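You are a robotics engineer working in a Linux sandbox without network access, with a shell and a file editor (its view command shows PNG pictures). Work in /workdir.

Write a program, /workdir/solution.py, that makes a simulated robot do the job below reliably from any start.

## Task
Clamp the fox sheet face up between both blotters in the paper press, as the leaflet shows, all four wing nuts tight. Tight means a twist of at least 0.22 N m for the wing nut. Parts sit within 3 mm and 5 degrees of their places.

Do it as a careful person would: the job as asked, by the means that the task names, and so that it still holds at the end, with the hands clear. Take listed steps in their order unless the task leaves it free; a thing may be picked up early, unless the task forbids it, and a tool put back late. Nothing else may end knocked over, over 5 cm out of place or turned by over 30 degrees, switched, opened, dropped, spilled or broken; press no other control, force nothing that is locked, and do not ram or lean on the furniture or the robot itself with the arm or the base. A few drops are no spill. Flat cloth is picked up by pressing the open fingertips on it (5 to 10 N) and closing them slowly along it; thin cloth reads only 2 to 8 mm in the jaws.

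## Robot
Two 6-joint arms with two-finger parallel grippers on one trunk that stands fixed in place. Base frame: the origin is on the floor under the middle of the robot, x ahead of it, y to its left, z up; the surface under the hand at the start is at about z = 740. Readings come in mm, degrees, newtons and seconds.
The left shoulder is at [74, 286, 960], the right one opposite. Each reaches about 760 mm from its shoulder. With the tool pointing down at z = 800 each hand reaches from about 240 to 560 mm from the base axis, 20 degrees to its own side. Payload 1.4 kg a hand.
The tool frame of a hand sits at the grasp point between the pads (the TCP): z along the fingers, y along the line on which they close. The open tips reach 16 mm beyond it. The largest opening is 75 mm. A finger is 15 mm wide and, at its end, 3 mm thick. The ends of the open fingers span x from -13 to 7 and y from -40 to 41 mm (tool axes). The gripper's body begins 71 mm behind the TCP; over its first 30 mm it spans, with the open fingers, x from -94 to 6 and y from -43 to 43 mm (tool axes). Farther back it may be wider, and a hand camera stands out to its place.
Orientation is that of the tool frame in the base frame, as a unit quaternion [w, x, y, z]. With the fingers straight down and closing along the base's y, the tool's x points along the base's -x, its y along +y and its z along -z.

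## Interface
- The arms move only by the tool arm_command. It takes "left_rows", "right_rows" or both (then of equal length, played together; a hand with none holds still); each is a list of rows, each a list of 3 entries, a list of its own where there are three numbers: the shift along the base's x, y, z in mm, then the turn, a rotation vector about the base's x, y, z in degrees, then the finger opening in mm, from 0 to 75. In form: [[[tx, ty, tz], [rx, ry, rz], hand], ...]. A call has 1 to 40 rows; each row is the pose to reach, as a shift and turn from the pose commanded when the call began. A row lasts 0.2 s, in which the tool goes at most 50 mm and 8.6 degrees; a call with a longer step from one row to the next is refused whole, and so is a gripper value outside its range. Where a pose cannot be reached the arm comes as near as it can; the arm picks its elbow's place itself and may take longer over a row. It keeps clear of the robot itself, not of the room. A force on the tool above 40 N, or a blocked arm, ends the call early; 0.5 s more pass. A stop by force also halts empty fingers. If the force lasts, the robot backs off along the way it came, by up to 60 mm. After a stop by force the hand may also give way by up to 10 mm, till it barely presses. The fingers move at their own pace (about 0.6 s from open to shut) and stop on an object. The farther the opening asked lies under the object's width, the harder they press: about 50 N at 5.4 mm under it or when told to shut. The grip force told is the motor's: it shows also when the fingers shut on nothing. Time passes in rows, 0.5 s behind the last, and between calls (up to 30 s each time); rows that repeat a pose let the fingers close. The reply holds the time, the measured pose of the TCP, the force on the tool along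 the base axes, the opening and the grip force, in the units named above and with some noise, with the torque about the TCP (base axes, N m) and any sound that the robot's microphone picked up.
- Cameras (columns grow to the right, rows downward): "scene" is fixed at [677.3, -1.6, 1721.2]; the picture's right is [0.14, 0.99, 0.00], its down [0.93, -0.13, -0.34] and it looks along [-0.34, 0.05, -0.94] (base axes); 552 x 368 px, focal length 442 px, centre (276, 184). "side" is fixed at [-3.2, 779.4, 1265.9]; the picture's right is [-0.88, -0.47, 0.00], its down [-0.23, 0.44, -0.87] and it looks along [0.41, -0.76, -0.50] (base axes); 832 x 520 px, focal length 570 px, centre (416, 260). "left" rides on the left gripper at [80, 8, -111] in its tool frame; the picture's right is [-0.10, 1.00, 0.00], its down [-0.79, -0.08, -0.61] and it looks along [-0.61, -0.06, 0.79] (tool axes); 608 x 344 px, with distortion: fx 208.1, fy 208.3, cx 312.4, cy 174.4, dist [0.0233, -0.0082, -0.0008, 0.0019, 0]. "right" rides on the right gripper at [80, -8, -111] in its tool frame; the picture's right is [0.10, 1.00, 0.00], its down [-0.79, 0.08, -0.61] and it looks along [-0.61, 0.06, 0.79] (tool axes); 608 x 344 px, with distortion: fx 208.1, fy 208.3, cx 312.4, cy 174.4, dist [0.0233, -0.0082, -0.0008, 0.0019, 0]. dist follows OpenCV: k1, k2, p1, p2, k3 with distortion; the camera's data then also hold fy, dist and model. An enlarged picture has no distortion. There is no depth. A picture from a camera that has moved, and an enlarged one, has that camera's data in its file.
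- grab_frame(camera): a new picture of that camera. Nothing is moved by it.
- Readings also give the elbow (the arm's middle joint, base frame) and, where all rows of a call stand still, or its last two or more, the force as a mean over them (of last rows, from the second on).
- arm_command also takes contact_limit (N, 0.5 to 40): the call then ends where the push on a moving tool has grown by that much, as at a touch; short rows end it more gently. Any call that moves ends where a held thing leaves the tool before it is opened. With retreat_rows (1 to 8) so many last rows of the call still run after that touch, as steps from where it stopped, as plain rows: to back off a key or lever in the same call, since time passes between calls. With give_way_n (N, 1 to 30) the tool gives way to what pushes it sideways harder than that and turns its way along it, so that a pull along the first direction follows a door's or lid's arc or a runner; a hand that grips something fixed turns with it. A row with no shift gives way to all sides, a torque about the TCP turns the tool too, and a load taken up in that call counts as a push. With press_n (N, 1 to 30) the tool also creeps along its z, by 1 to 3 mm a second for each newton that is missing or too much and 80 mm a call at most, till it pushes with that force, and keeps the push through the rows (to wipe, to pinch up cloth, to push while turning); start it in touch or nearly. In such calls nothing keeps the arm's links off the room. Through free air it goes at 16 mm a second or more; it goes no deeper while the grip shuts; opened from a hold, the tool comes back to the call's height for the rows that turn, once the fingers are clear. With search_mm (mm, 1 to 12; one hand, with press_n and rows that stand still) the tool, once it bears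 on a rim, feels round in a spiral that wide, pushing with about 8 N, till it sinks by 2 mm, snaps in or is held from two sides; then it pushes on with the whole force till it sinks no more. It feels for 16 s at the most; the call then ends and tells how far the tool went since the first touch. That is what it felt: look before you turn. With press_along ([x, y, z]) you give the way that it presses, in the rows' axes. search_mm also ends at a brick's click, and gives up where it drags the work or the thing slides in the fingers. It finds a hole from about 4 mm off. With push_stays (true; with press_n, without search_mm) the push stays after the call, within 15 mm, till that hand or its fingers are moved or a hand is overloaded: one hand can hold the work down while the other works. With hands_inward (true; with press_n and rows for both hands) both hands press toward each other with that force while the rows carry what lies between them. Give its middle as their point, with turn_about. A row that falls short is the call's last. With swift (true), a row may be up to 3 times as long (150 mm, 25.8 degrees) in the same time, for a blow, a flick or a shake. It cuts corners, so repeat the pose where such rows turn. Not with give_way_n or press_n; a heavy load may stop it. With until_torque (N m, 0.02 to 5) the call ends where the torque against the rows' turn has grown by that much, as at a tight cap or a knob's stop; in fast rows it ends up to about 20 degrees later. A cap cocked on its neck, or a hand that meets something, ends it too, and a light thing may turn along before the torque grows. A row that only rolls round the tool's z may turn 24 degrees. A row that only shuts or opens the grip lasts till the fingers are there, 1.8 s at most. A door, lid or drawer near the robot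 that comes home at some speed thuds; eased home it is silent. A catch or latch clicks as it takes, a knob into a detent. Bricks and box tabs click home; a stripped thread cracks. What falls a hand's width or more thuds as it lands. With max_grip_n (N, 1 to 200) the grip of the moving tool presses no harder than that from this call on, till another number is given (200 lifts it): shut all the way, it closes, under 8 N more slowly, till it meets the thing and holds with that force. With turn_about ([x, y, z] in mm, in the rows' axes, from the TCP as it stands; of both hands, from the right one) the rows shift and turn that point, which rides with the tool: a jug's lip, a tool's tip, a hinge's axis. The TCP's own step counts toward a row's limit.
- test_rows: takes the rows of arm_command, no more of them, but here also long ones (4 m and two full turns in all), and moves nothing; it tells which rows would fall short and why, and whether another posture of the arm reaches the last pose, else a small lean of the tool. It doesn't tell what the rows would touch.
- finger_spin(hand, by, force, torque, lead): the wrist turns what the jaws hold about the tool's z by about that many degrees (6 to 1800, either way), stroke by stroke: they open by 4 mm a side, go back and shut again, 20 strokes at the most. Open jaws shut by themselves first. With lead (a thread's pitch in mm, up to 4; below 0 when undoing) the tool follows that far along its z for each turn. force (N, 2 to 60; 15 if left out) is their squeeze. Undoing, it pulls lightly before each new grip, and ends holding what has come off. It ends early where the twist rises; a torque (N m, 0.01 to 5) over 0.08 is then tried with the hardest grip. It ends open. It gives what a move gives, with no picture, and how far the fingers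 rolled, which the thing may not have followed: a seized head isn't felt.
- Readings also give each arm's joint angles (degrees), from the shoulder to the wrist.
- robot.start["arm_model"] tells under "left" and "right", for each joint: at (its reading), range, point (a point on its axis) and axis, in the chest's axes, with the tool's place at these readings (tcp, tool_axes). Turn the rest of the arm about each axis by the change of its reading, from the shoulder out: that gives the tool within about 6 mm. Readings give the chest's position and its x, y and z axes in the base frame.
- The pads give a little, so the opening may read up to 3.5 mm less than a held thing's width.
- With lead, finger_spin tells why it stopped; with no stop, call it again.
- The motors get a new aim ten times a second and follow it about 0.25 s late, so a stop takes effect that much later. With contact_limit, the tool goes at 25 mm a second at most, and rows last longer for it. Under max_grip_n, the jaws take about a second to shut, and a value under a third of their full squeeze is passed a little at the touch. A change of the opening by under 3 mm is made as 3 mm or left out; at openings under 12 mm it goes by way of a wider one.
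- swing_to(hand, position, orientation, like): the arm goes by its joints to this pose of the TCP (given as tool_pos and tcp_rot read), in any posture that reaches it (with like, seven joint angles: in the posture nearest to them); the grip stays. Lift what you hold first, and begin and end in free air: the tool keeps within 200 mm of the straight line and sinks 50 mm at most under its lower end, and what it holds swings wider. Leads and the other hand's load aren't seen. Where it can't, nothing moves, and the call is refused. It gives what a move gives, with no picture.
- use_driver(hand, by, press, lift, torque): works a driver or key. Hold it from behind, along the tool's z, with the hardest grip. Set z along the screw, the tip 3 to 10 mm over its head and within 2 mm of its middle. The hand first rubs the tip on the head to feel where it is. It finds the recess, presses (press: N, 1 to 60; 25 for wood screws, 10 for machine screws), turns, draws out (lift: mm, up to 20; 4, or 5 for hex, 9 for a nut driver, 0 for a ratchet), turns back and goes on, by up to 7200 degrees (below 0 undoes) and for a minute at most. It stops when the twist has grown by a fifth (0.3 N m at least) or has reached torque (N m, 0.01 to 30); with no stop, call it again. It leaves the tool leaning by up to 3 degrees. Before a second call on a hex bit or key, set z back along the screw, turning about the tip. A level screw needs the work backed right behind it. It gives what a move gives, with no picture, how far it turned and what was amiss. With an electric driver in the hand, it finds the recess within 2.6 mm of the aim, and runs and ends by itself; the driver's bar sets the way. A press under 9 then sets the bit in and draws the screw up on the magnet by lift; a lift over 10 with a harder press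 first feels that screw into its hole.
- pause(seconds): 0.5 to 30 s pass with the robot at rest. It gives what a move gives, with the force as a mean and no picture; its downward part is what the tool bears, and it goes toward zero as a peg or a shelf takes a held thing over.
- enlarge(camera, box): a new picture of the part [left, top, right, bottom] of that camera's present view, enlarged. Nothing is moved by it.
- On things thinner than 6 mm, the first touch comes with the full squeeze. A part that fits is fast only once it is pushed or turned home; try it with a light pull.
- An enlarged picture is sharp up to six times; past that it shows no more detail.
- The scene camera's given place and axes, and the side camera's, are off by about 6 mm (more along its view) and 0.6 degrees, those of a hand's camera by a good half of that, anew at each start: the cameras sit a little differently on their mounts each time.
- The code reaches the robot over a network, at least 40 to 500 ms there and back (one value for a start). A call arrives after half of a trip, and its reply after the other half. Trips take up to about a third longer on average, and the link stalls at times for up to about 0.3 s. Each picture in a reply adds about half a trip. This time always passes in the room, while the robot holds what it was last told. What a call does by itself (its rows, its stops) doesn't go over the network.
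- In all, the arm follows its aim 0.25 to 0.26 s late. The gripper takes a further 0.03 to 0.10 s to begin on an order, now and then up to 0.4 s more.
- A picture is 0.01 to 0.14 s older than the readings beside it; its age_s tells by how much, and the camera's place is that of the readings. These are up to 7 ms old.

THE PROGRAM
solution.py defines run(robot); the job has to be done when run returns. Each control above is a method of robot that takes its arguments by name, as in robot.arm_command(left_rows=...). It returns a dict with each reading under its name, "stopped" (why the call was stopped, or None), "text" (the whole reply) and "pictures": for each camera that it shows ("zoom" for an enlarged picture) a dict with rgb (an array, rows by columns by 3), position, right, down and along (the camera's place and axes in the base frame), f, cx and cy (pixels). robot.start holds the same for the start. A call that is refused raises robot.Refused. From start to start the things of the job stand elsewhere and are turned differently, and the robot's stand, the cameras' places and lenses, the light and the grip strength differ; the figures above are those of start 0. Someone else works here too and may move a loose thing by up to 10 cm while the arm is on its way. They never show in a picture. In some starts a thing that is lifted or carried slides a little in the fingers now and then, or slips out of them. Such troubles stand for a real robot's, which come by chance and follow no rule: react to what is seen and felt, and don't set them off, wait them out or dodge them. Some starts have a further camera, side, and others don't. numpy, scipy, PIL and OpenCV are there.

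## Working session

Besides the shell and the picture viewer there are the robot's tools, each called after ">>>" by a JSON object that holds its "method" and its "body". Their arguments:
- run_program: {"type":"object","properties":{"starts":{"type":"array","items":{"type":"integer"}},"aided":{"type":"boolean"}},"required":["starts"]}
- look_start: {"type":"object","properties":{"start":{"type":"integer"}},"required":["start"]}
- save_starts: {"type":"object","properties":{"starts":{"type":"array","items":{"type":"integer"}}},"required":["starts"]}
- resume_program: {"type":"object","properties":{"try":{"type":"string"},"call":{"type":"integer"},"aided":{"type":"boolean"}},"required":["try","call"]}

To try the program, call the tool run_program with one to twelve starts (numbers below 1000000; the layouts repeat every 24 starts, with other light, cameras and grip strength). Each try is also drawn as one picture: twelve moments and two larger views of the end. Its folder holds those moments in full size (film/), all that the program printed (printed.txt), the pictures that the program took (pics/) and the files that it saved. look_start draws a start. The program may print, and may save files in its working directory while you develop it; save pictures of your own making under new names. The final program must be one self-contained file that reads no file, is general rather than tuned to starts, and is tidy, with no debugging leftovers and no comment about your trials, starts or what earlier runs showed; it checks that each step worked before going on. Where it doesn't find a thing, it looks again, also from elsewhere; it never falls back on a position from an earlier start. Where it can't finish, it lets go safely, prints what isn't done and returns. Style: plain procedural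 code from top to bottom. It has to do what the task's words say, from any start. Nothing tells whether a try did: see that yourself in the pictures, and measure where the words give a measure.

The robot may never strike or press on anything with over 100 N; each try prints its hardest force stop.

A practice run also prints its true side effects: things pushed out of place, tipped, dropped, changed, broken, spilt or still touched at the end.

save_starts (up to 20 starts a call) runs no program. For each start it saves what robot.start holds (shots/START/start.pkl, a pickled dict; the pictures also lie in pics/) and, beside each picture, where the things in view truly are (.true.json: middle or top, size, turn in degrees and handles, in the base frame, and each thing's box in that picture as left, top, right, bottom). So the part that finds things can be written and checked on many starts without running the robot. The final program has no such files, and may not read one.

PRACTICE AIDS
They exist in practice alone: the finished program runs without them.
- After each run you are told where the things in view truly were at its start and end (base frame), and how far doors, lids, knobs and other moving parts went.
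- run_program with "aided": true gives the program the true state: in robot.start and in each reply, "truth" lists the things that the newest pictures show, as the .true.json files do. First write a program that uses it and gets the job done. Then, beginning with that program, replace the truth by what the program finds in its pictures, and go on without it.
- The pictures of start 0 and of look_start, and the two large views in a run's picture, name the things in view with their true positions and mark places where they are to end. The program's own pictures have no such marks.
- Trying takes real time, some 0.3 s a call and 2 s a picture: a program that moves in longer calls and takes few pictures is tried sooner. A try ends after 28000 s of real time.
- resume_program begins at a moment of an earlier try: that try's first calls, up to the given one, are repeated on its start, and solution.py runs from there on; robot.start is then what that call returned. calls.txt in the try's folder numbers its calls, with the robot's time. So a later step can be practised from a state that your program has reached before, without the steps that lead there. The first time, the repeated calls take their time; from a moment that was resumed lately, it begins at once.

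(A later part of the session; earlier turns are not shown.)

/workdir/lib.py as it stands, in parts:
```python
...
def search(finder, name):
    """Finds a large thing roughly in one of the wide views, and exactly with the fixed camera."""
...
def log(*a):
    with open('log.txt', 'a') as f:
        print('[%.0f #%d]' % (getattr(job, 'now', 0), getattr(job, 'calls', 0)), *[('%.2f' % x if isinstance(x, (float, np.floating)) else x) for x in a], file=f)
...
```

>>> {"method": "run_program", "body": {"starts": [111,137,135,128,87,149,123,132,121,136,159,183]}}

```text
start 111: the program ran to its end; ended at 762 s after 570 calls; force stops 0; side effects: none; picture: runs/075_start111/film.png
truly, at the start (base frame, mm): press base middle [508.0, 50.0, 776.0], turned -90.0 degrees; blotter middle [533.0, -208.0, 815.0], turned 90.0 degrees; fox sheet middle [533.0, -161.0, 805.0], turned -90.0 degrees; blotter middle [533.0, -258.0, 815.0], turned 90.0 degrees; press plate middle [523.0, 305.0, 767.0], turned -90.0 degrees; spacer washer middle [415.0, 430.0, 752.0], turned 80.0 degrees; spacer washer middle [370.0, 173.0, 752.0], turned 65.0 degrees; spacer washer middle [335.0, 438.0, 752.0], turned 2.0 degrees; spacer washer middle [477.0, 173.0, 752.0], turned 155.0 degrees; wing nut middle [376.0, -110.0, 758.0], turned 160.0 degrees; wing nut middle [376.0, -172.0, 758.0], turned 175.0 degrees; wing nut middle [376.0, -234.0, 758.0], turned -170.0 degrees; wing nut middle [384.0, -306.0, 756.0], turned -57.0 degrees; folded shirt middle [453.0, -695.0, 771.0], turned -89.0 degrees; folded shirt middle [463.0, -691.0, 750.0], turned -91.0 degrees
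truly, at the end (base frame, mm): press base middle [508.0, 50.0, 776.0], turned -90.0 degrees; blotter middle [509.0, 50.0, 771.0], turned -92.0 degrees; fox sheet middle [509.0, 49.0, 772.0], turned -93.0 degrees; blotter middle [508.0, 50.0, 774.0], turned -93.0 degrees; press plate middle [523.0, 305.0, 767.0], turned -90.0 degrees; spacer washer middle [415.0, 430.0, 752.0], turned 80.0 degrees; spacer washer middle [370.0, 173.0, 752.0], turned 65.0 degrees; spacer washer middle [335.0, 438.0, 752.0], turned 2.0 degrees; spacer washer middle [477.0, 173.0, 752.0], turned 155.0 degrees; wing nut middle [376.0, -110.0, 758.0], turned 160.0 degrees; wing nut middle [376.0, -172.0, 758.0], turned 175.0 degrees; wing nut middle [376.0, -234.0, 758.0], turned -170.0 degrees; wing nut middle [386.0, -308.0, 756.0], turned -57.0 degrees

start 137: the program ran to its end; ended at 308 s after 271 calls; force stops 0; side effects: none; picture: runs/075_start137/film.png
truly, at the start (base frame, mm): press base middle [508.0, 100.0, 776.0], turned -90.0 degrees; blotter middle [533.0, -158.0, 815.0], turned 90.0 degrees; fox sheet middle [533.0, -111.0, 805.0], turned -90.0 degrees; blotter middle [533.0, -208.0, 815.0], turned 90.0 degrees; press plate middle [523.0, 355.0, 767.0], turned -90.0 degrees; spacer washer middle [529.0, 234.0, 752.0], turned -180.0 degrees; spacer washer middle [463.0, 485.0, 752.0], turned -31.0 degrees; spacer washer middle [370.0, 222.0, 752.0], turned -111.0 degrees; spacer washer middle [332.0, 363.0, 752.0], turned 3.0 degrees; wing nut middle [376.0, -60.0, 758.0], turned 160.0 degrees; wing nut middle [389.0, -133.0, 756.0], turned -134.0 degrees; wing nut middle [367.0, -174.0, 756.0], turned -5.0 degrees; wing nut middle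 [376.0, -246.0, 758.0], turned -155.0 degrees; press drawing board middle [488.0, 100.0, 744.0], turned -90.0 degrees; sheet holder middle [533.0, -160.0, 762.0], turned -90.0 degrees
truly, at the end (base frame, mm): press base middle [508.0, 100.0, 776.0], turned -90.0 degrees; blotter middle [508.0, 99.0, 771.0], turned -91.0 degrees; fox sheet middle [508.0, 99.0, 772.0], turned -90.0 degrees; blotter middle [508.0, 100.0, 774.0], turned -91.0 degrees; press plate middle [523.0, 355.0, 767.0], turned -90.0 degrees; spacer washer middle [529.0, 234.0, 752.0], turned -180.0 degrees; spacer washer middle [463.0, 485.0, 752.0], turned -31.0 degrees; spacer washer middle [370.0, 222.0, 752.0], turned -111.0 degrees; spacer washer middle [332.0, 363.0, 752.0], turned 3.0 degrees; wing nut middle [376.0, -60.0, 758.0], turned 160.0 degrees; wing nut middle [390.0, -131.0, 756.0], turned -134.0 degrees; wing nut middle [370.0, -174.0, 756.0], turned -5.0 degrees; wing nut middle [376.0, -246.0, 758.0], turned -155.0 degrees

start 135: the program ran to its end; ended at 548 s after 461 calls; force stops 0; side effects: none; picture: runs/075_start135/film.png
truly, at the start (base frame, mm): press base middle [508.0, 50.0, 776.0], turned -90.0 degrees; blotter middle [533.0, -208.0, 815.0], turned 90.0 degrees; fox sheet middle [533.0, -161.0, 805.0], turned -90.0 degrees; blotter middle [533.0, -258.0, 815.0], turned 90.0 degrees; press plate middle [523.0, 305.0, 767.0], turned -90.0 degrees; spacer washer middle [415.0, 430.0, 752.0], turned 80.0 degrees; spacer washer middle [370.0, 173.0, 752.0], turned 65.0 degrees; spacer washer middle [335.0, 438.0, 752.0], turned 2.0 degrees; spacer washer middle [477.0, 173.0, 752.0], turned 155.0 degrees; wing nut middle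 [376.0, -110.0, 758.0], turned 160.0 degrees; wing nut middle [376.0, -172.0, 758.0], turned 175.0 degrees; wing nut middle [376.0, -234.0, 758.0], turned -170.0 degrees; wing nut middle [384.0, -306.0, 756.0], turned -57.0 degrees; sheet holder middle [533.0, -210.0, 762.0], turned -90.0 degrees; press drawing board middle [488.0, 50.0, 744.0], turned -90.0 degrees
truly, at the end (base frame, mm): press base middle [508.0, 50.0, 776.0], turned -90.0 degrees; blotter middle [509.0, 50.0, 771.0], turned -91.0 degrees; fox sheet middle [508.0, 50.0, 772.0], turned -91.0 degrees; blotter middle [508.0, 49.0, 774.0], turned -92.0 degrees; press plate middle [523.0, 305.0, 767.0], turned -90.0 degrees; spacer washer middle [415.0, 430.0, 752.0], turned 80.0 degrees; spacer washer middle [370.0, 173.0, 752.0], turned 65.0 degrees; spacer washer middle [335.0, 438.0, 752.0], turned 2.0 degrees; spacer washer middle [477.0, 173.0, 752.0], turned 155.0 degrees; wing nut middle [376.0, -110.0, 758.0], turned 160.0 degrees; wing nut middle [376.0, -172.0, 758.0], turned 175.0 degrees; wing nut middle [376.0, -234.0, 758.0], turned -170.0 degrees; wing nut middle [386.0, -308.0, 756.0], turned -57.0 degrees

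start 128: the program ran to its end; ended at 337 s after 269 calls; force stops 0; side effects: none; picture: runs/075_start128/film.png
truly, at the start (base frame, mm): press base middle [558.0, 200.0, 776.0], turned -90.0 degrees; blotter middle [583.0, -58.0, 815.0], turned 90.0 degrees; fox sheet middle [583.0, -11.0, 805.0], turned -90.0 degrees; blotter middle [583.0, -108.0, 815.0], turned 90.0 degrees; press plate middle [573.0, 455.0, 767.0], turned -90.0 degrees; spacer washer middle [413.0, 586.0, 752.0], turned -165.0 degrees; spacer washer middle [395.0, 281.0, 752.0], turned 165.0 degrees; spacer washer middle [489.0, 329.0, 752.0], turned 115.0 degrees; spacer washer middle [382.0, 440.0, 752.0], turned 9.0 degrees; wing nut middle [405.0, 55.0, 756.0], turned 138.0 degrees; wing nut middle [412.0, -34.0, 756.0], turned 92.0 degrees; wing nut middle [426.0, -84.0, 758.0], turned -170.0 degrees; wing nut middle [426.0, -146.0, 758.0], turned -155.0 degrees; press drawing board middle [538.0, 200.0, 744.0], turned -90.0 degrees; folded shirt middle [503.0, -545.0, 771.0], turned -89.0 degrees; folded shirt middle [513.0, -541.0, 750.0], turned -91.0 degrees
truly, at the end (base frame, mm): press base middle [558.0, 200.0, 776.0], turned -90.0 degrees; blotter middle [558.0, 199.0, 771.0], turned -90.0 degrees; fox sheet middle [558.0, 199.0, 772.0], turned -90.0 degrees; blotter middle [558.0, 200.0, 774.0], turned -90.0 degrees; press plate middle [573.0, 455.0, 767.0], turned -90.0 degrees; spacer washer middle [413.0, 586.0, 752.0], turned -165.0 degrees; spacer washer middle [395.0, 281.0, 752.0], turned 165.0 degrees; spacer washer middle [489.0, 329.0, 752.0], turned 115.0 degrees; spacer washer middle [382.0, 440.0, 752.0], turned 9.0 degrees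; wing nut middle [407.0, 54.0, 756.0], turned 138.0 degrees; wing nut middle [412.0, -36.0, 756.0], turned 92.0 degrees; wing nut middle [426.0, -84.0, 758.0], turned -170.0 degrees; wing nut middle [426.0, -146.0, 758.0], turned -155.0 degrees

start 87: the program ran to its end; ended at 327 s after 291 calls; force stops 0; side effects: none; picture: runs/075_start87/film.png
truly, at the start (base frame, mm): press base middle [508.0, 50.0, 776.0], turned -90.0 degrees; blotter middle [533.0, -208.0, 815.0], turned 90.0 degrees; fox sheet middle [533.0, -161.0, 805.0], turned -90.0 degrees; blotter middle [533.0, -258.0, 815.0], turned 90.0 degrees; press plate middle [523.0, 305.0, 767.0], turned -90.0 degrees; spacer washer middle [415.0, 430.0, 752.0], turned 80.0 degrees; spacer washer middle [370.0, 173.0, 752.0], turned 65.0 degrees; spacer washer middle [335.0, 438.0, 752.0], turned 2.0 degrees; spacer washer middle [477.0, 173.0, 752.0], turned 155.0 degrees; wing nut middle [376.0, -110.0, 758.0], turned 160.0 degrees; wing nut middle [376.0, -172.0, 758.0], turned 175.0 degrees; wing nut middle [376.0, -234.0, 758.0], turned -170.0 degrees; wing nut middle [384.0, -306.0, 756.0], turned -57.0 degrees; sheet holder middle [533.0, -210.0, 762.0], turned -90.0 degrees; press drawing board middle [488.0, 50.0, 744.0], turned -90.0 degrees
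truly, at the end (base frame, mm): press base middle [508.0, 50.0, 776.0], turned -90.0 degrees; blotter middle [508.0, 50.0, 771.0], turned -91.0 degrees; fox sheet middle [508.0, 50.0, 772.0], turned -91.0 degrees; blotter middle [508.0, 50.0, 774.0], turned -92.0 degrees; press plate middle [523.0, 305.0, 767.0], turned -90.0 degrees; spacer washer middle [415.0, 430.0, 752.0], turned 80.0 degrees; spacer washer middle [370.0, 173.0, 752.0], turned 65.0 degrees; spacer washer middle [335.0, 438.0, 752.0], turned 2.0 degrees; spacer washer middle [477.0, 173.0, 752.0], turned 155.0 degrees; wing nut middle [376.0, -110.0, 758.0], turned 160.0 degrees; wing nut middle [376.0, -172.0, 758.0], turned 175.0 degrees; wing nut middle [376.0, -234.0, 758.0], turned -170.0 degrees; wing nut middle [386.0, -308.0, 756.0], turned -57.0 degrees

start 149: the program ran to its end; ended at 345 s after 254 calls; force stops 0; side effects: none; picture: runs/075_start149/film.png
truly, at the start (base frame, mm): press base middle [560.0, 167.0, 776.0], turned -91.0 degrees; blotter middle [583.0, -58.0, 815.0], turned 90.0 degrees; fox sheet middle [583.0, -11.0, 805.0], turned -90.0 degrees; blotter middle [583.0, -108.0, 815.0], turned 90.0 degrees; press plate middle [584.0, 480.0, 767.0], turned -96.0 degrees; spacer washer middle [385.0, 338.0, 752.0], turned 45.0 degrees; spacer washer middle [393.0, 550.0, 752.0], turned -98.0 degrees; spacer washer middle [392.0, 230.0, 752.0], turned 52.0 degrees; spacer washer middle [422.0, 598.0, 750.0], turned 114.0 degrees; wing nut middle [426.0, 40.0, 758.0], turned 160.0 degrees; wing nut middle [426.0, -22.0, 758.0], turned 175.0 degrees; wing nut middle [426.0, -84.0, 758.0], turned -170.0 degrees; wing nut middle [426.0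, -146.0, 758.0], turned -155.0 degrees; press drawing board middle [538.0, 200.0, 744.0], turned -90.0 degrees; folded shirt middle [503.0, -544.0, 771.0], turned -89.0 degrees; folded shirt middle [513.0, -540.0, 750.0], turned -91.0 degrees
truly, at the end (base frame, mm): press base middle [560.0, 167.0, 776.0], turned -91.0 degrees; blotter middle [561.0, 168.0, 771.0], turned -92.0 degrees; fox sheet middle [560.0, 167.0, 772.0], turned -90.0 degrees; blotter middle [560.0, 167.0, 774.0], turned -92.0 degrees; press plate middle [584.0, 480.0, 767.0], turned -96.0 degrees; spacer washer middle [385.0, 338.0, 752.0], turned 45.0 degrees; spacer washer middle [393.0, 550.0, 752.0], turned -98.0 degrees; spacer washer middle [392.0, 230.0, 752.0], turned 52.0 degrees; spacer washer middle [422.0, 599.0, 750.0], turned 115.0 degrees; wing nut middle [426.0, 40.0, 758.0], turned 160.0 degrees; wing nut middle [426.0, -22.0, 758.0], turned 175.0 degrees; wing nut middle [426.0, -84.0, 758.0], turned -170.0 degrees; wing nut middle [426.0, -146.0, 758.0], turned -155.0 degrees

start 123: the program ran to its end; ended at 277 s after 240 calls; force stops 0; side effects: none; picture: runs/075_start123/film.png
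truly, at the start (base frame, mm): press base middle [558.0, 150.0, 776.0], turned -90.0 degrees; blotter middle [583.0, -108.0, 815.0], turned 90.0 degrees; fox sheet middle [583.0, -61.0, 805.0], turned -90.0 degrees; blotter middle [583.0, -158.0, 815.0], turned 90.0 degrees; press plate middle [597.0, 409.0, 767.0], turned -86.0 degrees; spacer washer middle [384.0, 523.0, 752.0], turned -89.0 degrees; spacer washer middle [381.0, 188.0, 752.0], turned 137.0 degrees; spacer washer middle [374.0, 273.0, 750.0], turned 17.0 degrees; spacer washer middle [536.0, 539.0, 752.0], turned 101.0 degrees; wing nut middle [426.0, -10.0, 758.0], turned 160.0 degrees; wing nut middle [438.0, -86.0, 756.0], turned 70.0 degrees; wing nut middle [441.0, -143.0, 756.0], turned -55.0 degrees; wing nut middle [426.0, -196.0, 758.0], turned -155.0 degrees; sheet holder middle [583.0, -110.0, 762.0], turned -90.0 degrees; press drawing board middle [538.0, 150.0, 744.0], turned -90.0 degrees
truly, at the end (base frame, mm): press base middle [558.0, 150.0, 776.0], turned -90.0 degrees; blotter middle [557.0, 149.0, 771.0], turned -89.0 degrees; fox sheet middle [558.0, 150.0, 772.0], turned -89.0 degrees; blotter middle [557.0, 150.0, 774.0], turned -88.0 degrees; press plate middle [597.0, 409.0, 767.0], turned -86.0 degrees; spacer washer middle [384.0, 523.0, 752.0], turned -89.0 degrees; spacer washer middle [381.0, 188.0, 752.0], turned 137.0 degrees; spacer washer middle [374.0, 273.0, 750.0], turned 17.0 degrees; spacer washer middle [536.0, 539.0, 752.0], turned 101.0 degrees; wing nut middle [426.0, -10.0, 758.0], turned 160.0 degrees; wing nut middle [439.0, -84.0, 756.0], turned 70.0 degrees; wing nut middle [443.0, -145.0, 756.0], turned -55.0 degrees; wing nut middle [426.0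, -196.0, 758.0], turned -155.0 degrees

start 132: the program ran to its end; ended at 284 s after 217 calls; force stops 0; side effects: none; picture: runs/075_start132/film.png
truly, at the start (base frame, mm): press base middle [458.0, 200.0, 776.0], turned -90.0 degrees; blotter middle [483.0, -58.0, 815.0], turned 90.0 degrees; fox sheet middle [483.0, -11.0, 805.0], turned -90.0 degrees; blotter middle [483.0, -108.0, 815.0], turned 90.0 degrees; press plate middle [478.0, 549.0, 767.0], turned 30.0 degrees; spacer washer middle [532.0, 332.0, 752.0], turned -164.0 degrees; spacer washer middle [422.0, 333.0, 752.0], turned 34.0 degrees; spacer washer middle [311.0, 481.0, 752.0], turned 90.0 degrees; spacer washer middle [282.0, 570.0, 752.0], turned -98.0 degrees; wing nut middle [326.0, 40.0, 758.0], turned 160.0 degrees; wing nut middle [326.0, -22.0, 758.0], turned 175.0 degrees; wing nut middle [326.0, -84.0, 758.0], turned -170.0 degrees; wing nut middle [333.0, -152.0, 756.0], turned 136.0 degrees; sheet holder middle [483.0, -60.0, 762.0], turned -90.0 degrees; press drawing board middle [438.0, 200.0, 744.0], turned -90.0 degrees
truly, at the end (base frame, mm): press base middle [458.0, 200.0, 776.0], turned -90.0 degrees; blotter middle [458.0, 200.0, 771.0], turned -90.0 degrees; fox sheet middle [457.0, 201.0, 772.0], turned -90.0 degrees; blotter middle [459.0, 200.0, 774.0], turned -89.0 degrees; press plate middle [478.0, 549.0, 767.0], turned 30.0 degrees; spacer washer middle [532.0, 332.0, 752.0], turned -164.0 degrees; spacer washer middle [422.0, 333.0, 752.0], turned 34.0 degrees; spacer washer middle [311.0, 481.0, 752.0], turned 90.0 degrees; spacer washer middle [282.0, 570.0, 752.0], turned -98.0 degrees; wing nut middle [326.0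, 40.0, 758.0], turned 160.0 degrees; wing nut middle [326.0, -22.0, 758.0], turned 175.0 degrees; wing nut middle [326.0, -84.0, 758.0], turned -170.0 degrees; wing nut middle [335.0, -153.0, 756.0], turned 136.0 degrees; folded shirt middle [403.0, -545.0, 771.0], turned -89.0 degrees; folded shirt middle [413.0, -540.0, 750.0], turned -91.0 degrees

start 121: the program ran to its end; ended at 300 s after 203 calls; force stops 0; side effects: none; picture: runs/075_start121/film.png
truly, at the start (base frame, mm): press base middle [508.0, 200.0, 776.0], turned -90.0 degrees; blotter middle [533.0, -58.0, 815.0], turned 90.0 degrees; fox sheet middle [533.0, -11.0, 805.0], turned -90.0 degrees; blotter middle [533.0, -108.0, 815.0], turned 90.0 degrees; press plate middle [523.0, 455.0, 767.0], turned -90.0 degrees; spacer washer middle [474.0, 327.0, 752.0], turned 33.0 degrees; spacer washer middle [334.0, 592.0, 752.0], turned -153.0 degrees; spacer washer middle [395.0, 600.0, 749.0], turned 162.0 degrees; spacer washer middle [375.0, 382.0, 752.0], turned -25.0 degrees; wing nut middle [376.0, 40.0, 758.0], turned 160.0 degrees; wing nut middle [370.0, -1.0, 756.0], turned 19.0 degrees; wing nut middle [376.0, -84.0, 758.0], turned -170.0 degrees; wing nut middle [387.0, -160.0, 756.0], turned 90.0 degrees; folded shirt middle [453.0, -545.0, 771.0], turned -89.0 degrees; folded shirt middle [463.0, -541.0, 750.0], turned -91.0 degrees
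truly, at the end (base frame, mm): press base middle [508.0, 200.0, 776.0], turned -90.0 degrees; blotter middle [508.0, 200.0, 771.0], turned -91.0 degrees; fox sheet middle [508.0, 199.0, 772.0], turned -90.0 degrees; blotter middle [508.0, 200.0, 774.0], turned -89.0 degrees; press plate middle [523.0, 455.0, 767.0], turned -90.0 degrees; spacer washer middle [474.0, 327.0, 752.0], turned 33.0 degrees; spacer washer middle [334.0, 592.0, 752.0], turned -153.0 degrees; spacer washer middle [395.0, 600.0, 749.0], turned 162.0 degrees; spacer washer middle [375.0, 382.0, 752.0], turned -25.0 degrees; wing nut middle [376.0, 40.0, 758.0], turned 160.0 degrees; wing nut middle [372.0, 0.0, 756.0], turned 20.0 degrees; wing nut middle [376.0, -84.0, 758.0], turned -170.0 degrees; wing nut middle [387.0, -163.0, 756.0], turned 90.0 degrees

start 136: the program ran to its end; ended at 326 s after 257 calls; force stops 0; side effects: none; picture: runs/075_start136/film.png
truly, at the start (base frame, mm): press base middle [458.0, 50.0, 776.0], turned -90.0 degrees; blotter middle [483.0, -208.0, 815.0], turned 90.0 degrees; fox sheet middle [483.0, -161.0, 805.0], turned -90.0 degrees; blotter middle [483.0, -258.0, 815.0], turned 90.0 degrees; press plate middle [510.0, 300.0, 767.0], turned 3.0 degrees; spacer washer middle [273.0, 221.0, 749.0], turned -74.0 degrees; spacer washer middle [311.0, 273.0, 752.0], turned 90.0 degrees; spacer washer middle [320.0, 448.0, 750.0], turned -138.0 degrees; spacer washer middle [286.0, 394.0, 752.0], turned -94.0 degrees; wing nut middle [326.0, -110.0, 758.0], turned 160.0 degrees; wing nut middle [326.0, -172.0, 758.0], turned 175.0 degrees; wing nut middle [326.0, -234.0, 758.0], turned -170.0 degrees; wing nut middle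 [326.0, -296.0, 758.0], turned -155.0 degrees; sheet holder middle [483.0, -210.0, 762.0], turned -90.0 degrees; press drawing board middle [438.0, 50.0, 744.0], turned -90.0 degrees
truly, at the end (base frame, mm): press base middle [458.0, 50.0, 776.0], turned -90.0 degrees; blotter middle [458.0, 51.0, 771.0], turned -90.0 degrees; fox sheet middle [458.0, 50.0, 772.0], turned -91.0 degrees; blotter middle [458.0, 51.0, 774.0], turned -90.0 degrees; press plate middle [510.0, 300.0, 767.0], turned 3.0 degrees; spacer washer middle [273.0, 221.0, 749.0], turned -74.0 degrees; spacer washer middle [311.0, 273.0, 752.0], turned 90.0 degrees; spacer washer middle [320.0, 449.0, 750.0], turned -137.0 degrees; spacer washer middle [286.0, 394.0, 752.0], turned -94.0 degrees; wing nut middle [326.0, -110.0, 758.0], turned 160.0 degrees; wing nut middle [326.0, -172.0, 758.0], turned 175.0 degrees; wing nut middle [326.0, -234.0, 758.0], turned -170.0 degrees; wing nut middle [326.0, -296.0, 758.0], turned -155.0 degrees; folded shirt middle [403.0, -695.0, 771.0], turned -89.0 degrees; folded shirt middle [413.0, -691.0, 750.0], turned -91.0 degrees

start 159: the program ran to its end; ended at 434 s after 349 calls; force stops 0; side effects: none; picture: runs/075_start159/film.png
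truly, at the start (base frame, mm): press base middle [508.0, 50.0, 776.0], turned -90.0 degrees; blotter middle [533.0, -208.0, 815.0], turned 90.0 degrees; fox sheet middle [533.0, -161.0, 805.0], turned -90.0 degrees; blotter middle [533.0, -258.0, 815.0], turned 90.0 degrees; press plate middle [523.0, 305.0, 767.0], turned -90.0 degrees; spacer washer middle [415.0, 430.0, 752.0], turned 80.0 degrees; spacer washer middle [370.0, 173.0, 752.0], turned 65.0 degrees; spacer washer middle [335.0, 438.0, 752.0], turned 2.0 degrees; spacer washer middle [477.0, 173.0, 752.0], turned 155.0 degrees; wing nut middle [376.0, -110.0, 758.0], turned 160.0 degrees; wing nut middle [376.0, -172.0, 758.0], turned 175.0 degrees; wing nut middle [376.0, -234.0, 758.0], turned -170.0 degrees; wing nut middle [384.0, -306.0, 756.0], turned -57.0 degrees; sheet holder middle [533.0, -210.0, 762.0], turned -90.0 degrees; press drawing board middle [488.0, 50.0, 744.0], turned -90.0 degrees
truly, at the end (base frame, mm): press base middle [508.0, 50.0, 776.0], turned -90.0 degrees; blotter middle [509.0, 49.0, 771.0], turned -92.0 degrees; fox sheet middle [508.0, 50.0, 772.0], turned -91.0 degrees; blotter middle [507.0, 50.0, 774.0], turned -92.0 degrees; press plate middle [523.0, 305.0, 767.0], turned -90.0 degrees; spacer washer middle [415.0, 430.0, 752.0], turned 80.0 degrees; spacer washer middle [370.0, 173.0, 752.0], turned 65.0 degrees; spacer washer middle [335.0, 438.0, 752.0], turned 2.0 degrees; spacer washer middle [477.0, 173.0, 752.0], turned 155.0 degrees; wing nut middle [376.0, -110.0, 758.0], turned 160.0 degrees; wing nut middle [376.0, -172.0, 758.0], turned 175.0 degrees; wing nut middle [376.0, -234.0, 758.0], turned -170.0 degrees; wing nut middle [386.0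, -308.0, 756.0], turned -57.0 degrees

start 183: the program ran to its end; ended at 645 s after 604 calls; force stops 0; side effects: none; picture: runs/075_start183/film.png
truly, at the start (base frame, mm): press base middle [508.0, 50.0, 776.0], turned -90.0 degrees; blotter middle [533.0, -208.0, 815.0], turned 90.0 degrees; fox sheet middle [533.0, -161.0, 805.0], turned -90.0 degrees; blotter middle [533.0, -258.0, 815.0], turned 90.0 degrees; press plate middle [523.0, 305.0, 767.0], turned -90.0 degrees; spacer washer middle [415.0, 430.0, 752.0], turned 80.0 degrees; spacer washer middle [370.0, 173.0, 752.0], turned 65.0 degrees; spacer washer middle [335.0, 438.0, 752.0], turned 2.0 degrees; spacer washer middle [477.0, 173.0, 752.0], turned 155.0 degrees; wing nut middle [376.0, -110.0, 758.0], turned 160.0 degrees; wing nut middle [376.0, -172.0, 758.0], turned 175.0 degrees; wing nut middle [376.0, -234.0, 758.0], turned -170.0 degrees; wing nut middle [384.0, -306.0, 756.0], turned -57.0 degrees; sheet holder middle [533.0, -210.0, 762.0], turned -90.0 degrees; press drawing board middle [488.0, 50.0, 744.0], turned -90.0 degrees
truly, at the end (base frame, mm): press base middle [508.0, 50.0, 776.0], turned -90.0 degrees; blotter middle [509.0, 51.0, 771.0], turned -92.0 degrees; fox sheet middle [508.0, 50.0, 772.0], turned -91.0 degrees; blotter middle [509.0, 50.0, 774.0], turned -93.0 degrees; press plate middle [523.0, 305.0, 767.0], turned -90.0 degrees; spacer washer middle [415.0, 430.0, 752.0], turned 80.0 degrees; spacer washer middle [370.0, 173.0, 752.0], turned 65.0 degrees; spacer washer middle [335.0, 438.0, 752.0], turned 2.0 degrees; spacer washer middle [477.0, 173.0, 752.0], turned 155.0 degrees; wing nut middle [376.0, -110.0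, 758.0], turned 160.0 degrees; wing nut middle [376.0, -172.0, 758.0], turned 175.0 degrees; wing nut middle [376.0, -234.0, 758.0], turned -170.0 degrees; wing nut middle [386.0, -308.0, 756.0], turned -57.0 degrees
```

```bash
cd /workdir && python3 t67.py 075 && for s in 111 135 183 159 87; do echo == $s; grep -E "snapshot laid|TROUBLE|slide with|slid \[" runs/075_start$s/log.txt | sed -E 's/\[ *-?[0-9.]+ +-?[0-9.]+ +-?[0-9.]+ +-?[0-9.]+ +-?[0-9.]+ +-?[0-9.]+ *\]//' | cut -c1-130; done
```

```text
075_start137 rim -0.9  0.1 fox 10.1  9.1 dz  0.2 tz  6.3 tilt  0.4 -0.3 sight  0.03 =>   2.7  -1.0  -0.1 n1
075_start132 rim  2.4  3.1 fox  6.9  6.3 dz  0.8 tz  2.0 tilt -0.0 -0.0 sight -0.18 =>  -2.3   0.0   0.5 n1
075_start128 rim  2.8  3.5 fox  6.5  5.8 dz -0.8 tz  2.5 tilt  0.1 -0.0 sight  0.12 =>   9.2   0.1   1.5 n1
075_start121 rim  2.7  4.1 fox  7.3  6.0 dz -1.1 tz  4.3 tilt -0.0 -0.2 sight  0.19 =>   5.0  -1.6   1.9 n1
075_start135 rim  3.5  3.5 fox  5.6  5.6 dz  5.3 tz -1.1 tilt -0.3  0.1 sight -0.00 =>  -2.9   6.7  -3.8 n4
075_start87  rim  3.7  3.8 fox  6.3  6.2 dz  5.4 tz -2.1 tilt -0.4 -0.1 sight  0.05 =>   0.3   1.5  -1.5 n1
075_start183 rim  3.5  4.3 fox  6.7  6.0 dz  5.2 tz -2.1 tilt -0.1 -0.2 sight -0.00 =>   2.7   6.5  -2.6 n6
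075_start159 rim  3.5  4.6 fox  5.3  4.2 dz  6.1 tz -2.6 tilt -0.4  0.1 sight  0.05 =>  -3.7   1.3  -2.5 n1
075_start149 rim  3.3  5.2 fox  6.2  4.5 dz  1.1 tz  3.6 tilt -0.0 -0.1 sight  0.05 =>   9.4  -0.7   0.9 n1
075_start111 rim  3.7  5.0 fox  7.3  6.1 dz  5.9 tz -2.0 tilt -0.1  0.1 sight  0.03 =>  -2.7   3.7  -4.2 n4
075_start136 rim  3.5  5.5 fox  6.6  4.9 dz  3.0 tz -0.3 tilt  0.0  0.2 sight -0.13 =>  -2.9   0.5  -0.5 n1
075_start123 rim  4.6  4.9 fox  3.6  3.4 dz -0.5 tz  1.7 tilt  0.0  0.1 sight  0.18 =>   6.7  -0.1   2.4 n1
== 111
[129 #93] snapshot laid0
[129 #95] slide with right [50.  0.] 0.36 [ 0.46  0.32 -0.83]  [-5.41 -1.26 -2.18]
[181 #140] slid [-0.46  0.84 -2.  ] 1.89 4.00
[197 #147] slide with right [-25. -34.] 0.09 [ 0.45  0.34 -0.83]  [ 0.18  1.37 -1.91]
[230 #169] slid [-0.27 -0.08 -1.82] 0.91 4.00
[290 #201] snapshot laid1
[290 #203] slide with right [ 50. -17.] 0.32 [ 0.46  0.31 -0.83]  [-6.15  0.3  -2.73]
[330 #236] slid [ 0.05  0.9  -3.  ] 0.71 1.50
[343 #243] slide with right [-50. -34.] 0.29 [ 0.37  0.29 -0.88]  [ 0.5   1.35 -2.91]
[395 #292] slid [ 0.95 -3.55 -3.18] 0.25 1.50
[407 #299] slide with right [ 50. -17.] 0.37 [ 0.47  0.31 -0.83]  [ 1.65 -3.   -3.27]
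[458 #347] slid [-0.3   1.3  -2.91] 1.78 1.50
[471 #354] slide with right [-50. -34.] 0.06 [ 0.37  0.3  -0.88]  [ 0.15  1.6  -2.82]
[515 #395] slid [ 0.5  -1.35 -2.91] 3.05 1.50
[567 #426] snapshot laid2
[567 #428] slide with right [ 50. -17.] 0.63 [ 0.47  0.31 -0.83]  [-3.8  -2.5  -4.18]
[608 #464] slid [-0.1   1.5  -3.28] 0.74 1.50
[621 #471] slide with right [-50. -17.] 0.19 [ 0.43  0.36 -0.83]  [ 0.28  1.62 -3.22]
[657 #501] slid [ 1.23 -2.28 -3.73] 2.74 1.50
[670 #508] slide with left [50. 34.] 0.30 [ 0.59 -0.26 -0.77]  [ 1.19 -2.22 -3.91]
[700 #533] slid [-1.26  1.83 -3.13] 1.53 1.50
[713 #540] slide with right [-25. -34.] 0.23 [ 0.45  0.34 -0.83]  [-0.97  1.62 -3.2 ]
[740 #556] slid [ 0.33 -0.93 -2.51] 0.72 1.50
== 135
[117 #96] snapshot laid0
[117 #98] slide with right [50.  0.] 0.61 [ 0.46  0.32 -0.83]  [-7.31  0.9  -1.49]
[164 #146] slid [-0.11 -1.1  -1.58] 1.34 4.00
[222 #183] snapshot laid1
[222 #185] slide with right [50.  0.] 0.10 [ 0.46  0.32 -0.83]  [-5.15  0.15 -1.2 ]
[267 #233] slid [ 1.85 -2.75 -1.56] 1.03 1.50
[281 #240] slide with right [ 50. -34.] 0.25 [ 0.4   0.24 -0.88]  [ 2.55 -2.2  -1.56]
[319 #282] slid [-0.55 -0.15 -1.47] 1.80 1.50
[371 #316] snapshot laid2
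[371 #318] slide with right [50.  0.] 0.22 [ 0.46  0.31 -0.83]  [-6.72 -2.78 -3.82]
[409 #358] slid [-0.42  2.02 -3.61] 0.61 1.50
[421 #365] slide with right [-25. -34.] 0.71 [ 0.45  0.33 -0.83]  [-0.31  1.97 -3.56]
[446 #381] slid [ 0.49 -0.93 -3.05] 1.24 1.50
[458 #388] slide with left [50. 34.] 0.30 [ 0.59 -0.26 -0.77]  [ 0.41 -1.03 -3.2 ]
[485 #412] slid [-1.24  1.17 -2.57] 0.69 1.50
[496 #419] slide with right [-25. -34.] 0.25 [ 0.45  0.33 -0.83]  [-1.14  1.27 -2.51]
[527 #447] slid [ 0.26 -0.73 -2.24] 0.64 1.50
== 183
[110 #93] snapshot laid0
[110 #95] slide with right [ 50. -17.] 0.07 [ 0.46  0.32 -0.83]  [-6.01  2.15 -1.31]
[155 #142] slid [ 1.19 -2.3  -1.73] 5.38 5.60
[170 #149] slide with right [ 50. -34.] 0.18 [ 0.4   0.25 -0.88]  [ 1.87 -1.65 -1.58]
[208 #189] slid [-0.43 -0.15 -1.67] 6.44 5.60
[261 #223] snapshot laid1
[261 #225] slide with right [ 50. -17.] 0.58 [ 0.46  0.32 -0.83]  [-4.15  2.3  -0.6 ]
[290 #251] slid [-0.25  0.15 -1.05] 3.24 1.50
[339 #286] snapshot laid2
[339 #288] slide with right [ 50. -34.] 0.23 [ 0.39  0.26 -0.88]  [-6.46  2.86 -2.6 ]
[378 #335] slid [ 0.24  0.96 -3.02] 0.73 1.50
[390 #342] slide with left [ 0. 34.] 0.46 [ 0.51 -0.23 -0.83]  [ 1.11  1.5  -2.78]
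[429 #388] slid [-3.14 -0.   -6.5 ] 2.14 1.50
[441 #395] slide with right [ 50. -34.] 1.91 [ 0.39  0.25 -0.88]  [-2.29 -0.51 -6.42]
[478 #438] slid [ 2.86  3.49 -5.76] 0.09 1.50
[490 #445] slide with right [-50. -17.] 1.00 [ 0.42  0.37 -0.83]  [ 2.84  3.66 -5.49]
[531 #493] slid [ 1.89 -6.24 -6.66] 2.80 2.10
[542 #500] slide with left [50. 34.] 0.71 [ 0.59 -0.26 -0.77]  [ 1.99 -5.49 -6.89]
[575 #540] slid [-0.96  1.51 -3.38] 2.15 1.50
[587 #547] slide with right [-25. -34.] 0.77 [ 0.44  0.34 -0.83]  [-0.59  1.34 -3.53]
[625 #590] slid [ 0.81 -0.26 -3.11] 1.78 1.50
== 159
[116 #92] snapshot laid0
[116 #94] slide with right [ 50. -17.] 0.83 [ 0.46  0.31 -0.83]  [-5.31 -0.63 -2.6 ]
[161 #139] slid [-0.16  1.17 -2.42] 2.33 4.00
[175 #146] slide with right [-50. -34.] 0.30 [ 0.36  0.3  -0.88]  [ 0.44  1.6  -2.27]
[210 #178] slid [-0.31 -0.3  -2.  ] 1.31 4.00
[223 #185] slide with left [-50. -34.] 0.28 [ 0.53 -0.37 -0.77]  [ 0.99  0.75 -2.  ]
[252 #211] slid [ 0.99 -0.4  -2.09] 4.40 4.00
[303 #243] snapshot laid1
[303 #245] slide with left [ 0. 34.] 0.08 [ 0.58 -0.28 -0.77]  [-0.15 -1.7  -1.2 ]
[338 #282] slid [-0.15 -0.2  -1.2 ] 3.86 1.50
[387 #314] snapshot laid2
[387 #316] slide with left [25. 34.] 0.15 [ 0.51 -0.23 -0.83]  [-1.41 -3.65 -2.51]
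[416 #338] slid [-0.61  0.5  -2.18] 1.93 1.50
== 87
[108 #93] snapshot laid0
[108 #95] slide with right [ 50. -34.] 0.44 [ 0.47  0.3  -0.83]  [-4.34  2.24 -1.22]
[146 #132] slid [-0.29 -0.11 -1.49] 3.96 4.00
[197 #164] snapshot laid1
[197 #166] slide with right [ 50. -17.] 0.93 [ 0.47  0.31 -0.83]  [-4.15  0.   -1.38]
[226 #199] slid [-0.3  -0.45 -1.47] 1.19 1.50
[274 #233] snapshot laid2
[274 #235] slide with right [ 50. -17.] 0.11 [ 0.47  0.31 -0.83]  [-1.51  0.34 -1.49]
[311 #280] slid [-0.51  0.04 -1.58] 3.04 1.50
```

```bash
cd /workdir && awk '/^\[343 #243\] slide/,/^\[395 #292\] slid/' runs/075_start111/log.txt | grep -E "drag|slid|touched" | cut -c1-150; echo;  awk '/^\[490 #445\] slide/,/^\[531 #493\] slid/' runs/075_start183/log.txt | grep -E "drag|slid|touched" | cut -c1-150
```

```text
[343 #243] slide with right [-50. -34.] 0.29 [ 0.37  0.29 -0.88] [ 34.55  36.27  16.95 -87.86   1.58 -88.03] [ 0.5   1.35 -2.91]
[363 #251] touched [-10.59  -6.4   -5.93  -1.05   2.21   0.14] [-0.13 -0.27  1.07  1.67  0.42  0.03]
[365 #254]   drag [ 0.06 -2.19] want [-0.07  0.05 -0.55] got [-0.03 -0.1  -0.08  0.21 -0.21] e [-0.19  2.13 -0.82] slip [ 0.11 -0.84] 1.50
[367 #256]   drag [ 0.17 -2.38] want [-0.07  0.03 -0.6 ] got [ 0.06  0.   -0.01  0.09 -0.18] e [-0.27  2.22 -1.09] slip [-0.2  -0.43] 1.50
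[369 #258]   drag [ 0.27 -2.26] want [-0.06  0.   -0.57] got [-0.07  0.08  0.01  0.01 -0.02] e [ 0.34  2.28 -1.47] slip [-0.19  0.18] 1.50
[370 #260]   drag [ 0.37 -2.05] want [-0.04 -0.03 -0.51] got [-0.   -0.03  0.    0.01  0.  ] e [ 0.46  2.25 -1.76] slip [0.02 0.01] 1.50
[372 #262]   drag [ 0.37 -2.05] want [-0.04 -0.03 -0.51] got [ 0.04  0.01  0.01  0.   -0.09] e [ 0.42  2.25 -1.98] slip [ 0.07 -0.15] 1.50
[373 #264]   drag [ 0.47 -1.93] want [-0.04 -0.06 -0.48] got [ 0.08 -0.01 -0.02  0.09 -0.21] e [ 0.45  2.14 -2.08] slip [-0.04 -0.53] 1.50
[374 #266]   drag [ 0.57 -1.81] want [-0.03 -0.08 -0.45] got [-0.07  0.01  0.01  0.    0.01] e [ 0.45  2.2  -2.42] slip [-0.09  0.04] 1.50
[376 #268]   drag [ 0.57 -1.81] want [-0.03 -0.08 -0.45] got [ 0.   -0.02  0.01 -0.01 -0.01] e [ 0.47  2.21 -2.68] slip [ 0.04 -0.02] 1.50
[377 #270]   drag [ 0.66 -1.79] want [-0.02 -0.1  -0.44] got [ 0.15 -0.03 -0.03  0.08 -0.42] e [ 0.49  2.1  -2.52] slip [-0.02 -1.13] 1.50
[379 #272]   drag [ 0.55 -1.6 ] want [-0.02 -0.09 -0.43] got [ 0.04  0.    0.    0.   -0.09] e [ 0.45  2.19 -2.85] slip [-0.03 -0.36] 1.50
[380 #274]   drag [ 0.54 -1.7 ] want [-0.02 -0.09 -0.44] got [-0.03 -0.01  0.01  0.01 -0.01] e [ 0.47  2.19 -3.14] slip [-0.1  -0.02] 1.50
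[381 #276]   drag [ 0.54 -1.7 ] want [-0.02 -0.09 -0.44] got [ 0.02  0.   -0.   -0.   -0.1 ] e [ 0.45  2.2  -3.31] slip [-0.02 -0.09] 1.50
[383 #278]   drag [ 0.52 -1.49] want [-0.02 -0.1  -0.43] got [ 0.11  0.01 -0.09  0.2  -0.3 ] e [ 0.45  1.98 -3.31] slip [-0.09 -0.08] 1.50
[384 #280]   drag [ 0.61 -1.37] want [-0.01 -0.13 -0.41] got [-0.02 -0.02 -0.01 -0.   -0.  ] e [ 0.49  2.15 -3.66] slip [-0.02  0.07] 1.50
[385 #282]   drag [ 0.5  -1.27] want [-0.01 -0.11 -0.43] got [ 0.01  0.01  0.01  0.01 -0.2 ] e [ 0.45  2.16 -3.73] slip [-0.17 -0.19] 1.50
[387 #284]   drag [ 0.45 -0.85] want [-0.   -0.08 -0.21] got [ 0.01 -0.01 -0.01 -0.   -0.1 ] e [ 0.49  2.2  -3.74] slip [ 0.06 -0.17] 1.50
[388 #286]   drag [ 0.43 -0.73] want [ 0.   -0.18 -0.39] got [ 0.02 -0.12 -0.01  0.09 -0.79] e [ 0.6   2.01 -3.29] slip [-0.19  0.07] 1.50
[391 #288]   drag [0.12 1.68] want [ 0.05 -0.07  0.42] got [-0.03 -0.05  0.01 -0.09  0.39] e [0.58 2.3  0.27] slip [0.74 1.66] 1.50
[393 #290]   drag [0.47 2.1 ] want [ 0.09 -0.16  0.54] got [-0.09  0.07  0.08 -0.02  0.59] e [1.19 2.14 0.19] slip [-0.04  1.74] 1.50
[395 #292]   drag [1.21 1.9 ] want [ 0.12 -0.33  0.5 ] got [-0.19  0.04  0.01 -0.08  0.31] e [1.27 0.43 0.4 ] slip [0.24 0.49] 1.50
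[395 #292] slid [ 0.95 -3.55 -3.18] 0.25 1.50

[490 #445] slide with right [-50. -17.] 1.00 [ 0.42  0.37 -0.83] [ 36.25  37.25  18.7  -96.78   2.36 -88.51] [ 2.84  3.66 -5.49]
[508 #452] touched [-8.07 -7.43 -7.05 -1.39  2.12  0.06] [-0.27 -0.09  0.51  1.98  0.23  0.21]
[510 #455]   drag [-5.53 -4.25] want [-0.49  1.46 -1.1 ] got [-0.05 -0.35 -0.08  1.32 -0.37] e [-0.22  2.69 -1.13] slip [-0.4   0.01] 1.50
[511 #457]   drag [-2.54 -3.44] want [-0.3   0.79 -0.94] got [ 0.04 -0.32 -0.04  0.98 -0.52] e [-0.14  2.34 -1.25] slip [ 0.04 -0.3 ] 1.50
[512 #459]   drag [ 0.04 -2.36] want [-0.08  0.07 -0.59] got [-0.09  0.02  0.01  0.01  0.  ] e [-0.24  2.59 -1.68] slip [ 0.   -0.25] 1.50
[512 #461]   drag [ 0.24 -2.63] want [-0.07  0.03 -0.66] got [ 0.03 -0.08  0.01  0.1  -0.39] e [-0.2   2.45 -1.7 ] slip [-0.31 -0.07] 1.50
[514 #463]   drag [ 0.09 -1.47] want [-0.04  0.02 -0.37] got [ 0.16  0.08 -0.04  0.08 -0.22] e [ 0.5   2.47 -1.75] slip [-0.13 -0.53] 1.50
[515 #465]   drag [ 0.18 -1.35] want [-0.04 -0.01 -0.46] got [-0.11 -0.    0.05 -0.07  0.  ] e [ 0.59  2.59 -2.15] slip [-0.09  0.02] 1.50
[516 #467]   drag [ 0.18 -1.35] want [-0.04 -0.01 -0.46] got [ 0.08  0.01 -0.   -0.   -0.11] e [ 0.58  2.52 -2.32] slip [ 0.03 -0.35] 1.50
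[517 #469]   drag [ 0.18 -1.35] want [-0.04 -0.01 -0.46] got [-0.07  0.    0.01  0.01  0.01] e [ 0.58  2.51 -2.64] slip [-0.11  0.04] 1.50
[518 #471]   drag [ 0.19 -1.35] want [-0.04 -0.01 -0.46] got [ 0.12 -0.03 -0.13  0.29 -0.29] e [ 0.62  2.23 -2.63] slip [-0.15 -0.91] 1.50
[519 #473]   drag [ 0.19 -1.35] want [-0.04 -0.01 -0.46] got [-0.03  0.01  0.    0.   -0.01] e [ 0.58  2.51 -3.  ] slip [-0.05 -0.03] 1.50
[520 #475]   drag [ 0.19 -1.35] want [-0.04 -0.01 -0.46] got [ 0.07 -0.03 -0.01 -0.   -0.27] e [ 0.61  2.51 -3.01] slip [ 0.24 -0.78] 1.50
[520 #477]   drag [ 0.29 -1.24] want [-0.03 -0.05 -0.45] got [ 0.07  0.    0.01  0.01 -0.21] e [ 0.6   2.46 -3.17] slip [-0.02 -0.29] 1.50
[521 #479]   drag [ 0.29 -1.24] want [-0.03 -0.05 -0.45] got [ 0.01 -0.02  0.01  0.01 -0.1 ] e [ 0.62  2.46 -3.42] slip [-0.05 -0.25] 1.50
[522 #481]   drag [ 0.29 -1.24] want [-0.03 -0.05 -0.45] got [ 0.04  0.   -0.08  0.15 -0.09] e [ 0.6   2.31 -3.64] slip [-0.25  0.47] 1.50
[523 #483]   drag [ 0.19 -0.85] want [-0.01 -0.02 -0.21] got [-0.   -0.03  0.02  0.   -0.01] e [ 0.65  2.49 -3.7 ] slip [0.12 0.02] 1.50
[524 #485]   drag [ 0.26 -0.81] want [-0.02 -0.09 -0.44] got [ 0.05 -0.06 -0.07 -0.28 -2.11] e [ 0.67  2.71 -1.94] slip [-0.66 -0.32] 1.50
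[526 #487]   drag [-2.3   5.32] want [-0.02  0.45  1.28] got [-0.18 -0.04  0.09 -0.01  1.  ] e [0.65 2.98 0.6 ] slip [1.1  3.62] 1.50
[528 #489]   drag [-0.7   5.71] want [0.11 0.03 1.41] got [-0.07  0.1   0.11 -0.1   0.91] e [1.33 2.65 0.97] slip [0.46 2.15] 1.50
[530 #491]   drag [0.54 4.87] want [ 0.18 -0.27  1.24] got [ 0.    0.07  0.18 -0.41  1.5 ] e [1.44 1.07 0.48] slip [0.4  1.34] 2.10
[531 #493]   drag [1.23 1.42] want [ 0.13 -0.36  0.39] got [-0.19  0.07  0.05 -0.08  0.07] e [1.69 1.14 0.77] slip [-0.6 -0.8] 2.10
[531 #493] slid [ 1.89 -6.24 -6.66] 2.80 2.10
```

```bash
cd /workdir && cat > t70.py <<'EOF'
import re,glob,sys,numpy as np
vec=lambda s:np.array(re.search(r'\[([^\]]*)\]',s)[1].split(),float)
rows=[]
for d in sorted(sum([glob.glob('runs/%s_start*'%a) for a in sys.argv[1:]],[])):
    cur=None
    for l in open(d+'/log.txt'):
        if 'slide with' in l: cur=[]; arm=l.split()[4]
        elif '  drag' in l and cur is not None: cur.append(vec(l.split('drag')[1]))
        elif ' slid [' in l and cur:
            h=np.linalg.norm(cur,axis=1); rows.append((int(d.split('start')[1]),len(cur),h[0],h.min(),h[-1],arm=='left',cur[0][0],cur[0][1])); cur=None
R=np.array(rows)
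print(len(R),'slides; steps hist',np.histogram(R[:,1],[0,3,6,10,15,19,21])[0])
long=R[R[:,1]>=19]
print('ran out',len(long)); 
for r in long: print('%d L%d n%d first %.1f (%.1f %.1f) min %.1f last %.1f left %d'%(r[0],r[0]%24,r[1],r[2],r[6],r[7],r[3],r[4],r[5]))
EOF
python3 t70.py 060 061 064 074 075
```

```text
254 slides; steps hist [ 9 42 52 63 28 60]
ran out 60
84 L12 n20 first 2.5 (1.1 2.2) min 1.5 last 1.5 left 1
87 L15 n20 first 5.7 (4.5 3.5) min 1.0 last 1.4 left 1
87 L15 n19 first 2.2 (0.6 2.1) min 0.7 last 0.7 left 1
89 L17 n20 first 4.4 (0.7 -4.4) min 0.9 last 1.2 left 0
91 L19 n20 first 2.1 (2.1 -0.1) min 0.8 last 0.8 left 0
91 L19 n19 first 1.2 (0.8 -1.0) min 0.9 last 0.9 left 0
92 L20 n19 first 4.3 (-3.1 -3.0) min 0.8 last 0.8 left 0
93 L21 n20 first 4.4 (1.8 4.1) min 0.9 last 1.5 left 1
101 L5 n20 first 3.6 (-1.3 -3.3) min 2.0 last 2.0 left 0
101 L5 n20 first 2.8 (-1.1 -2.5) min 1.6 last 1.6 left 0
101 L5 n20 first 1.6 (-0.8 -1.4) min 0.9 last 0.9 left 0
101 L5 n20 first 3.2 (0.0 -3.2) min 1.1 last 1.5 left 0
102 L6 n20 first 3.1 (-0.6 3.0) min 1.3 last 1.3 left 1
106 L10 n20 first 3.8 (-1.7 -3.5) min 1.0 last 6.5 left 1
96 L0 n20 first 30.4 (-16.5 -25.5) min 1.0 last 2.9 left 0
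96 L0 n20 first 3.2 (-1.8 -2.6) min 0.8 last 0.8 left 0
97 L1 n20 first 2.8 (0.9 2.7) min 1.0 last 1.7 left 0
97 L1 n19 first 2.1 (1.2 -1.7) min 0.8 last 0.8 left 0
98 L2 n20 first 4.3 (1.7 -3.9) min 1.6 last 2.3 left 0
109 L13 n20 first 1.5 (0.2 -1.5) min 0.7 last 0.7 left 0
111 L15 n20 first 1.8 (-0.3 -1.8) min 0.8 last 1.0 left 0
111 L15 n20 first 4.9 (2.6 4.1) min 0.7 last 0.7 left 1
111 L15 n20 first 3.8 (-0.8 3.7) min 1.5 last 1.9 left 1
111 L15 n20 first 3.6 (0.2 -3.6) min 0.8 last 1.2 left 0
113 L17 n19 first 2.1 (0.8 -2.0) min 0.8 last 0.8 left 0
113 L17 n20 first 4.2 (1.3 -4.0) min 1.0 last 1.0 left 0
114 L18 n20 first 2.3 (1.1 2.1) min 1.3 last 1.3 left 1
117 L21 n20 first 3.9 (3.5 -1.9) min 0.7 last 0.7 left 0
111 L15 n20 first 21.6 (21.6 -0.2) min 1.0 last 1.0 left 0
111 L15 n20 first 12.8 (1.1 12.8) min 1.5 last 1.6 left 1
111 L15 n20 first 15.3 (-3.7 -14.8) min 2.2 last 2.2 left 0
111 L15 n20 first 17.1 (14.0 -9.8) min 2.6 last 4.0 left 0
111 L15 n20 first 7.8 (7.2 -3.1) min 1.9 last 1.9 left 0
111 L15 n20 first 2.2 (2.0 -0.8) min 1.6 last 4.4 left 0
135 L15 n20 first 5.0 (4.6 -1.9) min 4.1 last 4.1 left 0
135 L15 n20 first 4.6 (4.3 -1.8) min 3.4 last 3.4 left 0
135 L15 n20 first 1.9 (1.6 -1.1) min 1.9 last 2.0 left 0
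135 L15 n20 first 1.8 (1.5 -0.9) min 1.8 last 2.1 left 0
135 L15 n20 first 2.4 (2.3 -0.8) min 2.1 last 2.1 left 0
135 L15 n20 first 2.2 (2.0 -0.8) min 2.2 last 2.3 left 0
135 L15 n20 first 3.6 (2.9 -2.1) min 0.8 last 1.8 left 0
135 L15 n20 first 1.9 (1.1 1.5) min 1.0 last 1.1 left 0
144 L0 n20 first 32.1 (-16.3 -27.7) min 1.1 last 1.9 left 0
149 L5 n20 first 10.5 (-6.2 -8.5) min 0.8 last 0.9 left 0
149 L5 n20 first 3.6 (-0.8 -3.5) min 1.3 last 1.7 left 1
149 L5 n20 first 4.4 (4.0 1.6) min 0.9 last 1.0 left 0
111 L15 n19 first 5.9 (5.7 -1.6) min 0.9 last 0.9 left 0
111 L15 n20 first 2.2 (0.1 -2.2) min 0.8 last 2.3 left 0
111 L15 n20 first 5.1 (2.3 4.6) min 0.7 last 0.7 left 0
123 L3 n20 first 2.2 (2.0 1.0) min 1.5 last 1.5 left 1
135 L15 n20 first 7.7 (5.7 -5.1) min 0.8 last 1.2 left 0
135 L15 n20 first 5.7 (4.9 -3.0) min 1.3 last 3.4 left 0
136 L16 n20 first 2.3 (1.7 1.6) min 0.9 last 1.0 left 0
137 L17 n19 first 2.1 (-1.6 -1.4) min 0.9 last 1.4 left 0
159 L15 n19 first 6.0 (5.8 -1.8) min 0.7 last 0.7 left 0
183 L15 n20 first 6.5 (3.9 -5.2) min 2.2 last 2.7 left 0
183 L15 n20 first 7.8 (5.3 -5.7) min 0.8 last 0.8 left 0
183 L15 n20 first 2.3 (-0.5 -2.2) min 0.9 last 0.9 left 1
183 L15 n20 first 7.0 (-5.5 -4.2) min 0.9 last 1.9 left 0
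87 L15 n19 first 1.8 (1.5 -1.1) min 1.0 last 1.0 left 0
```

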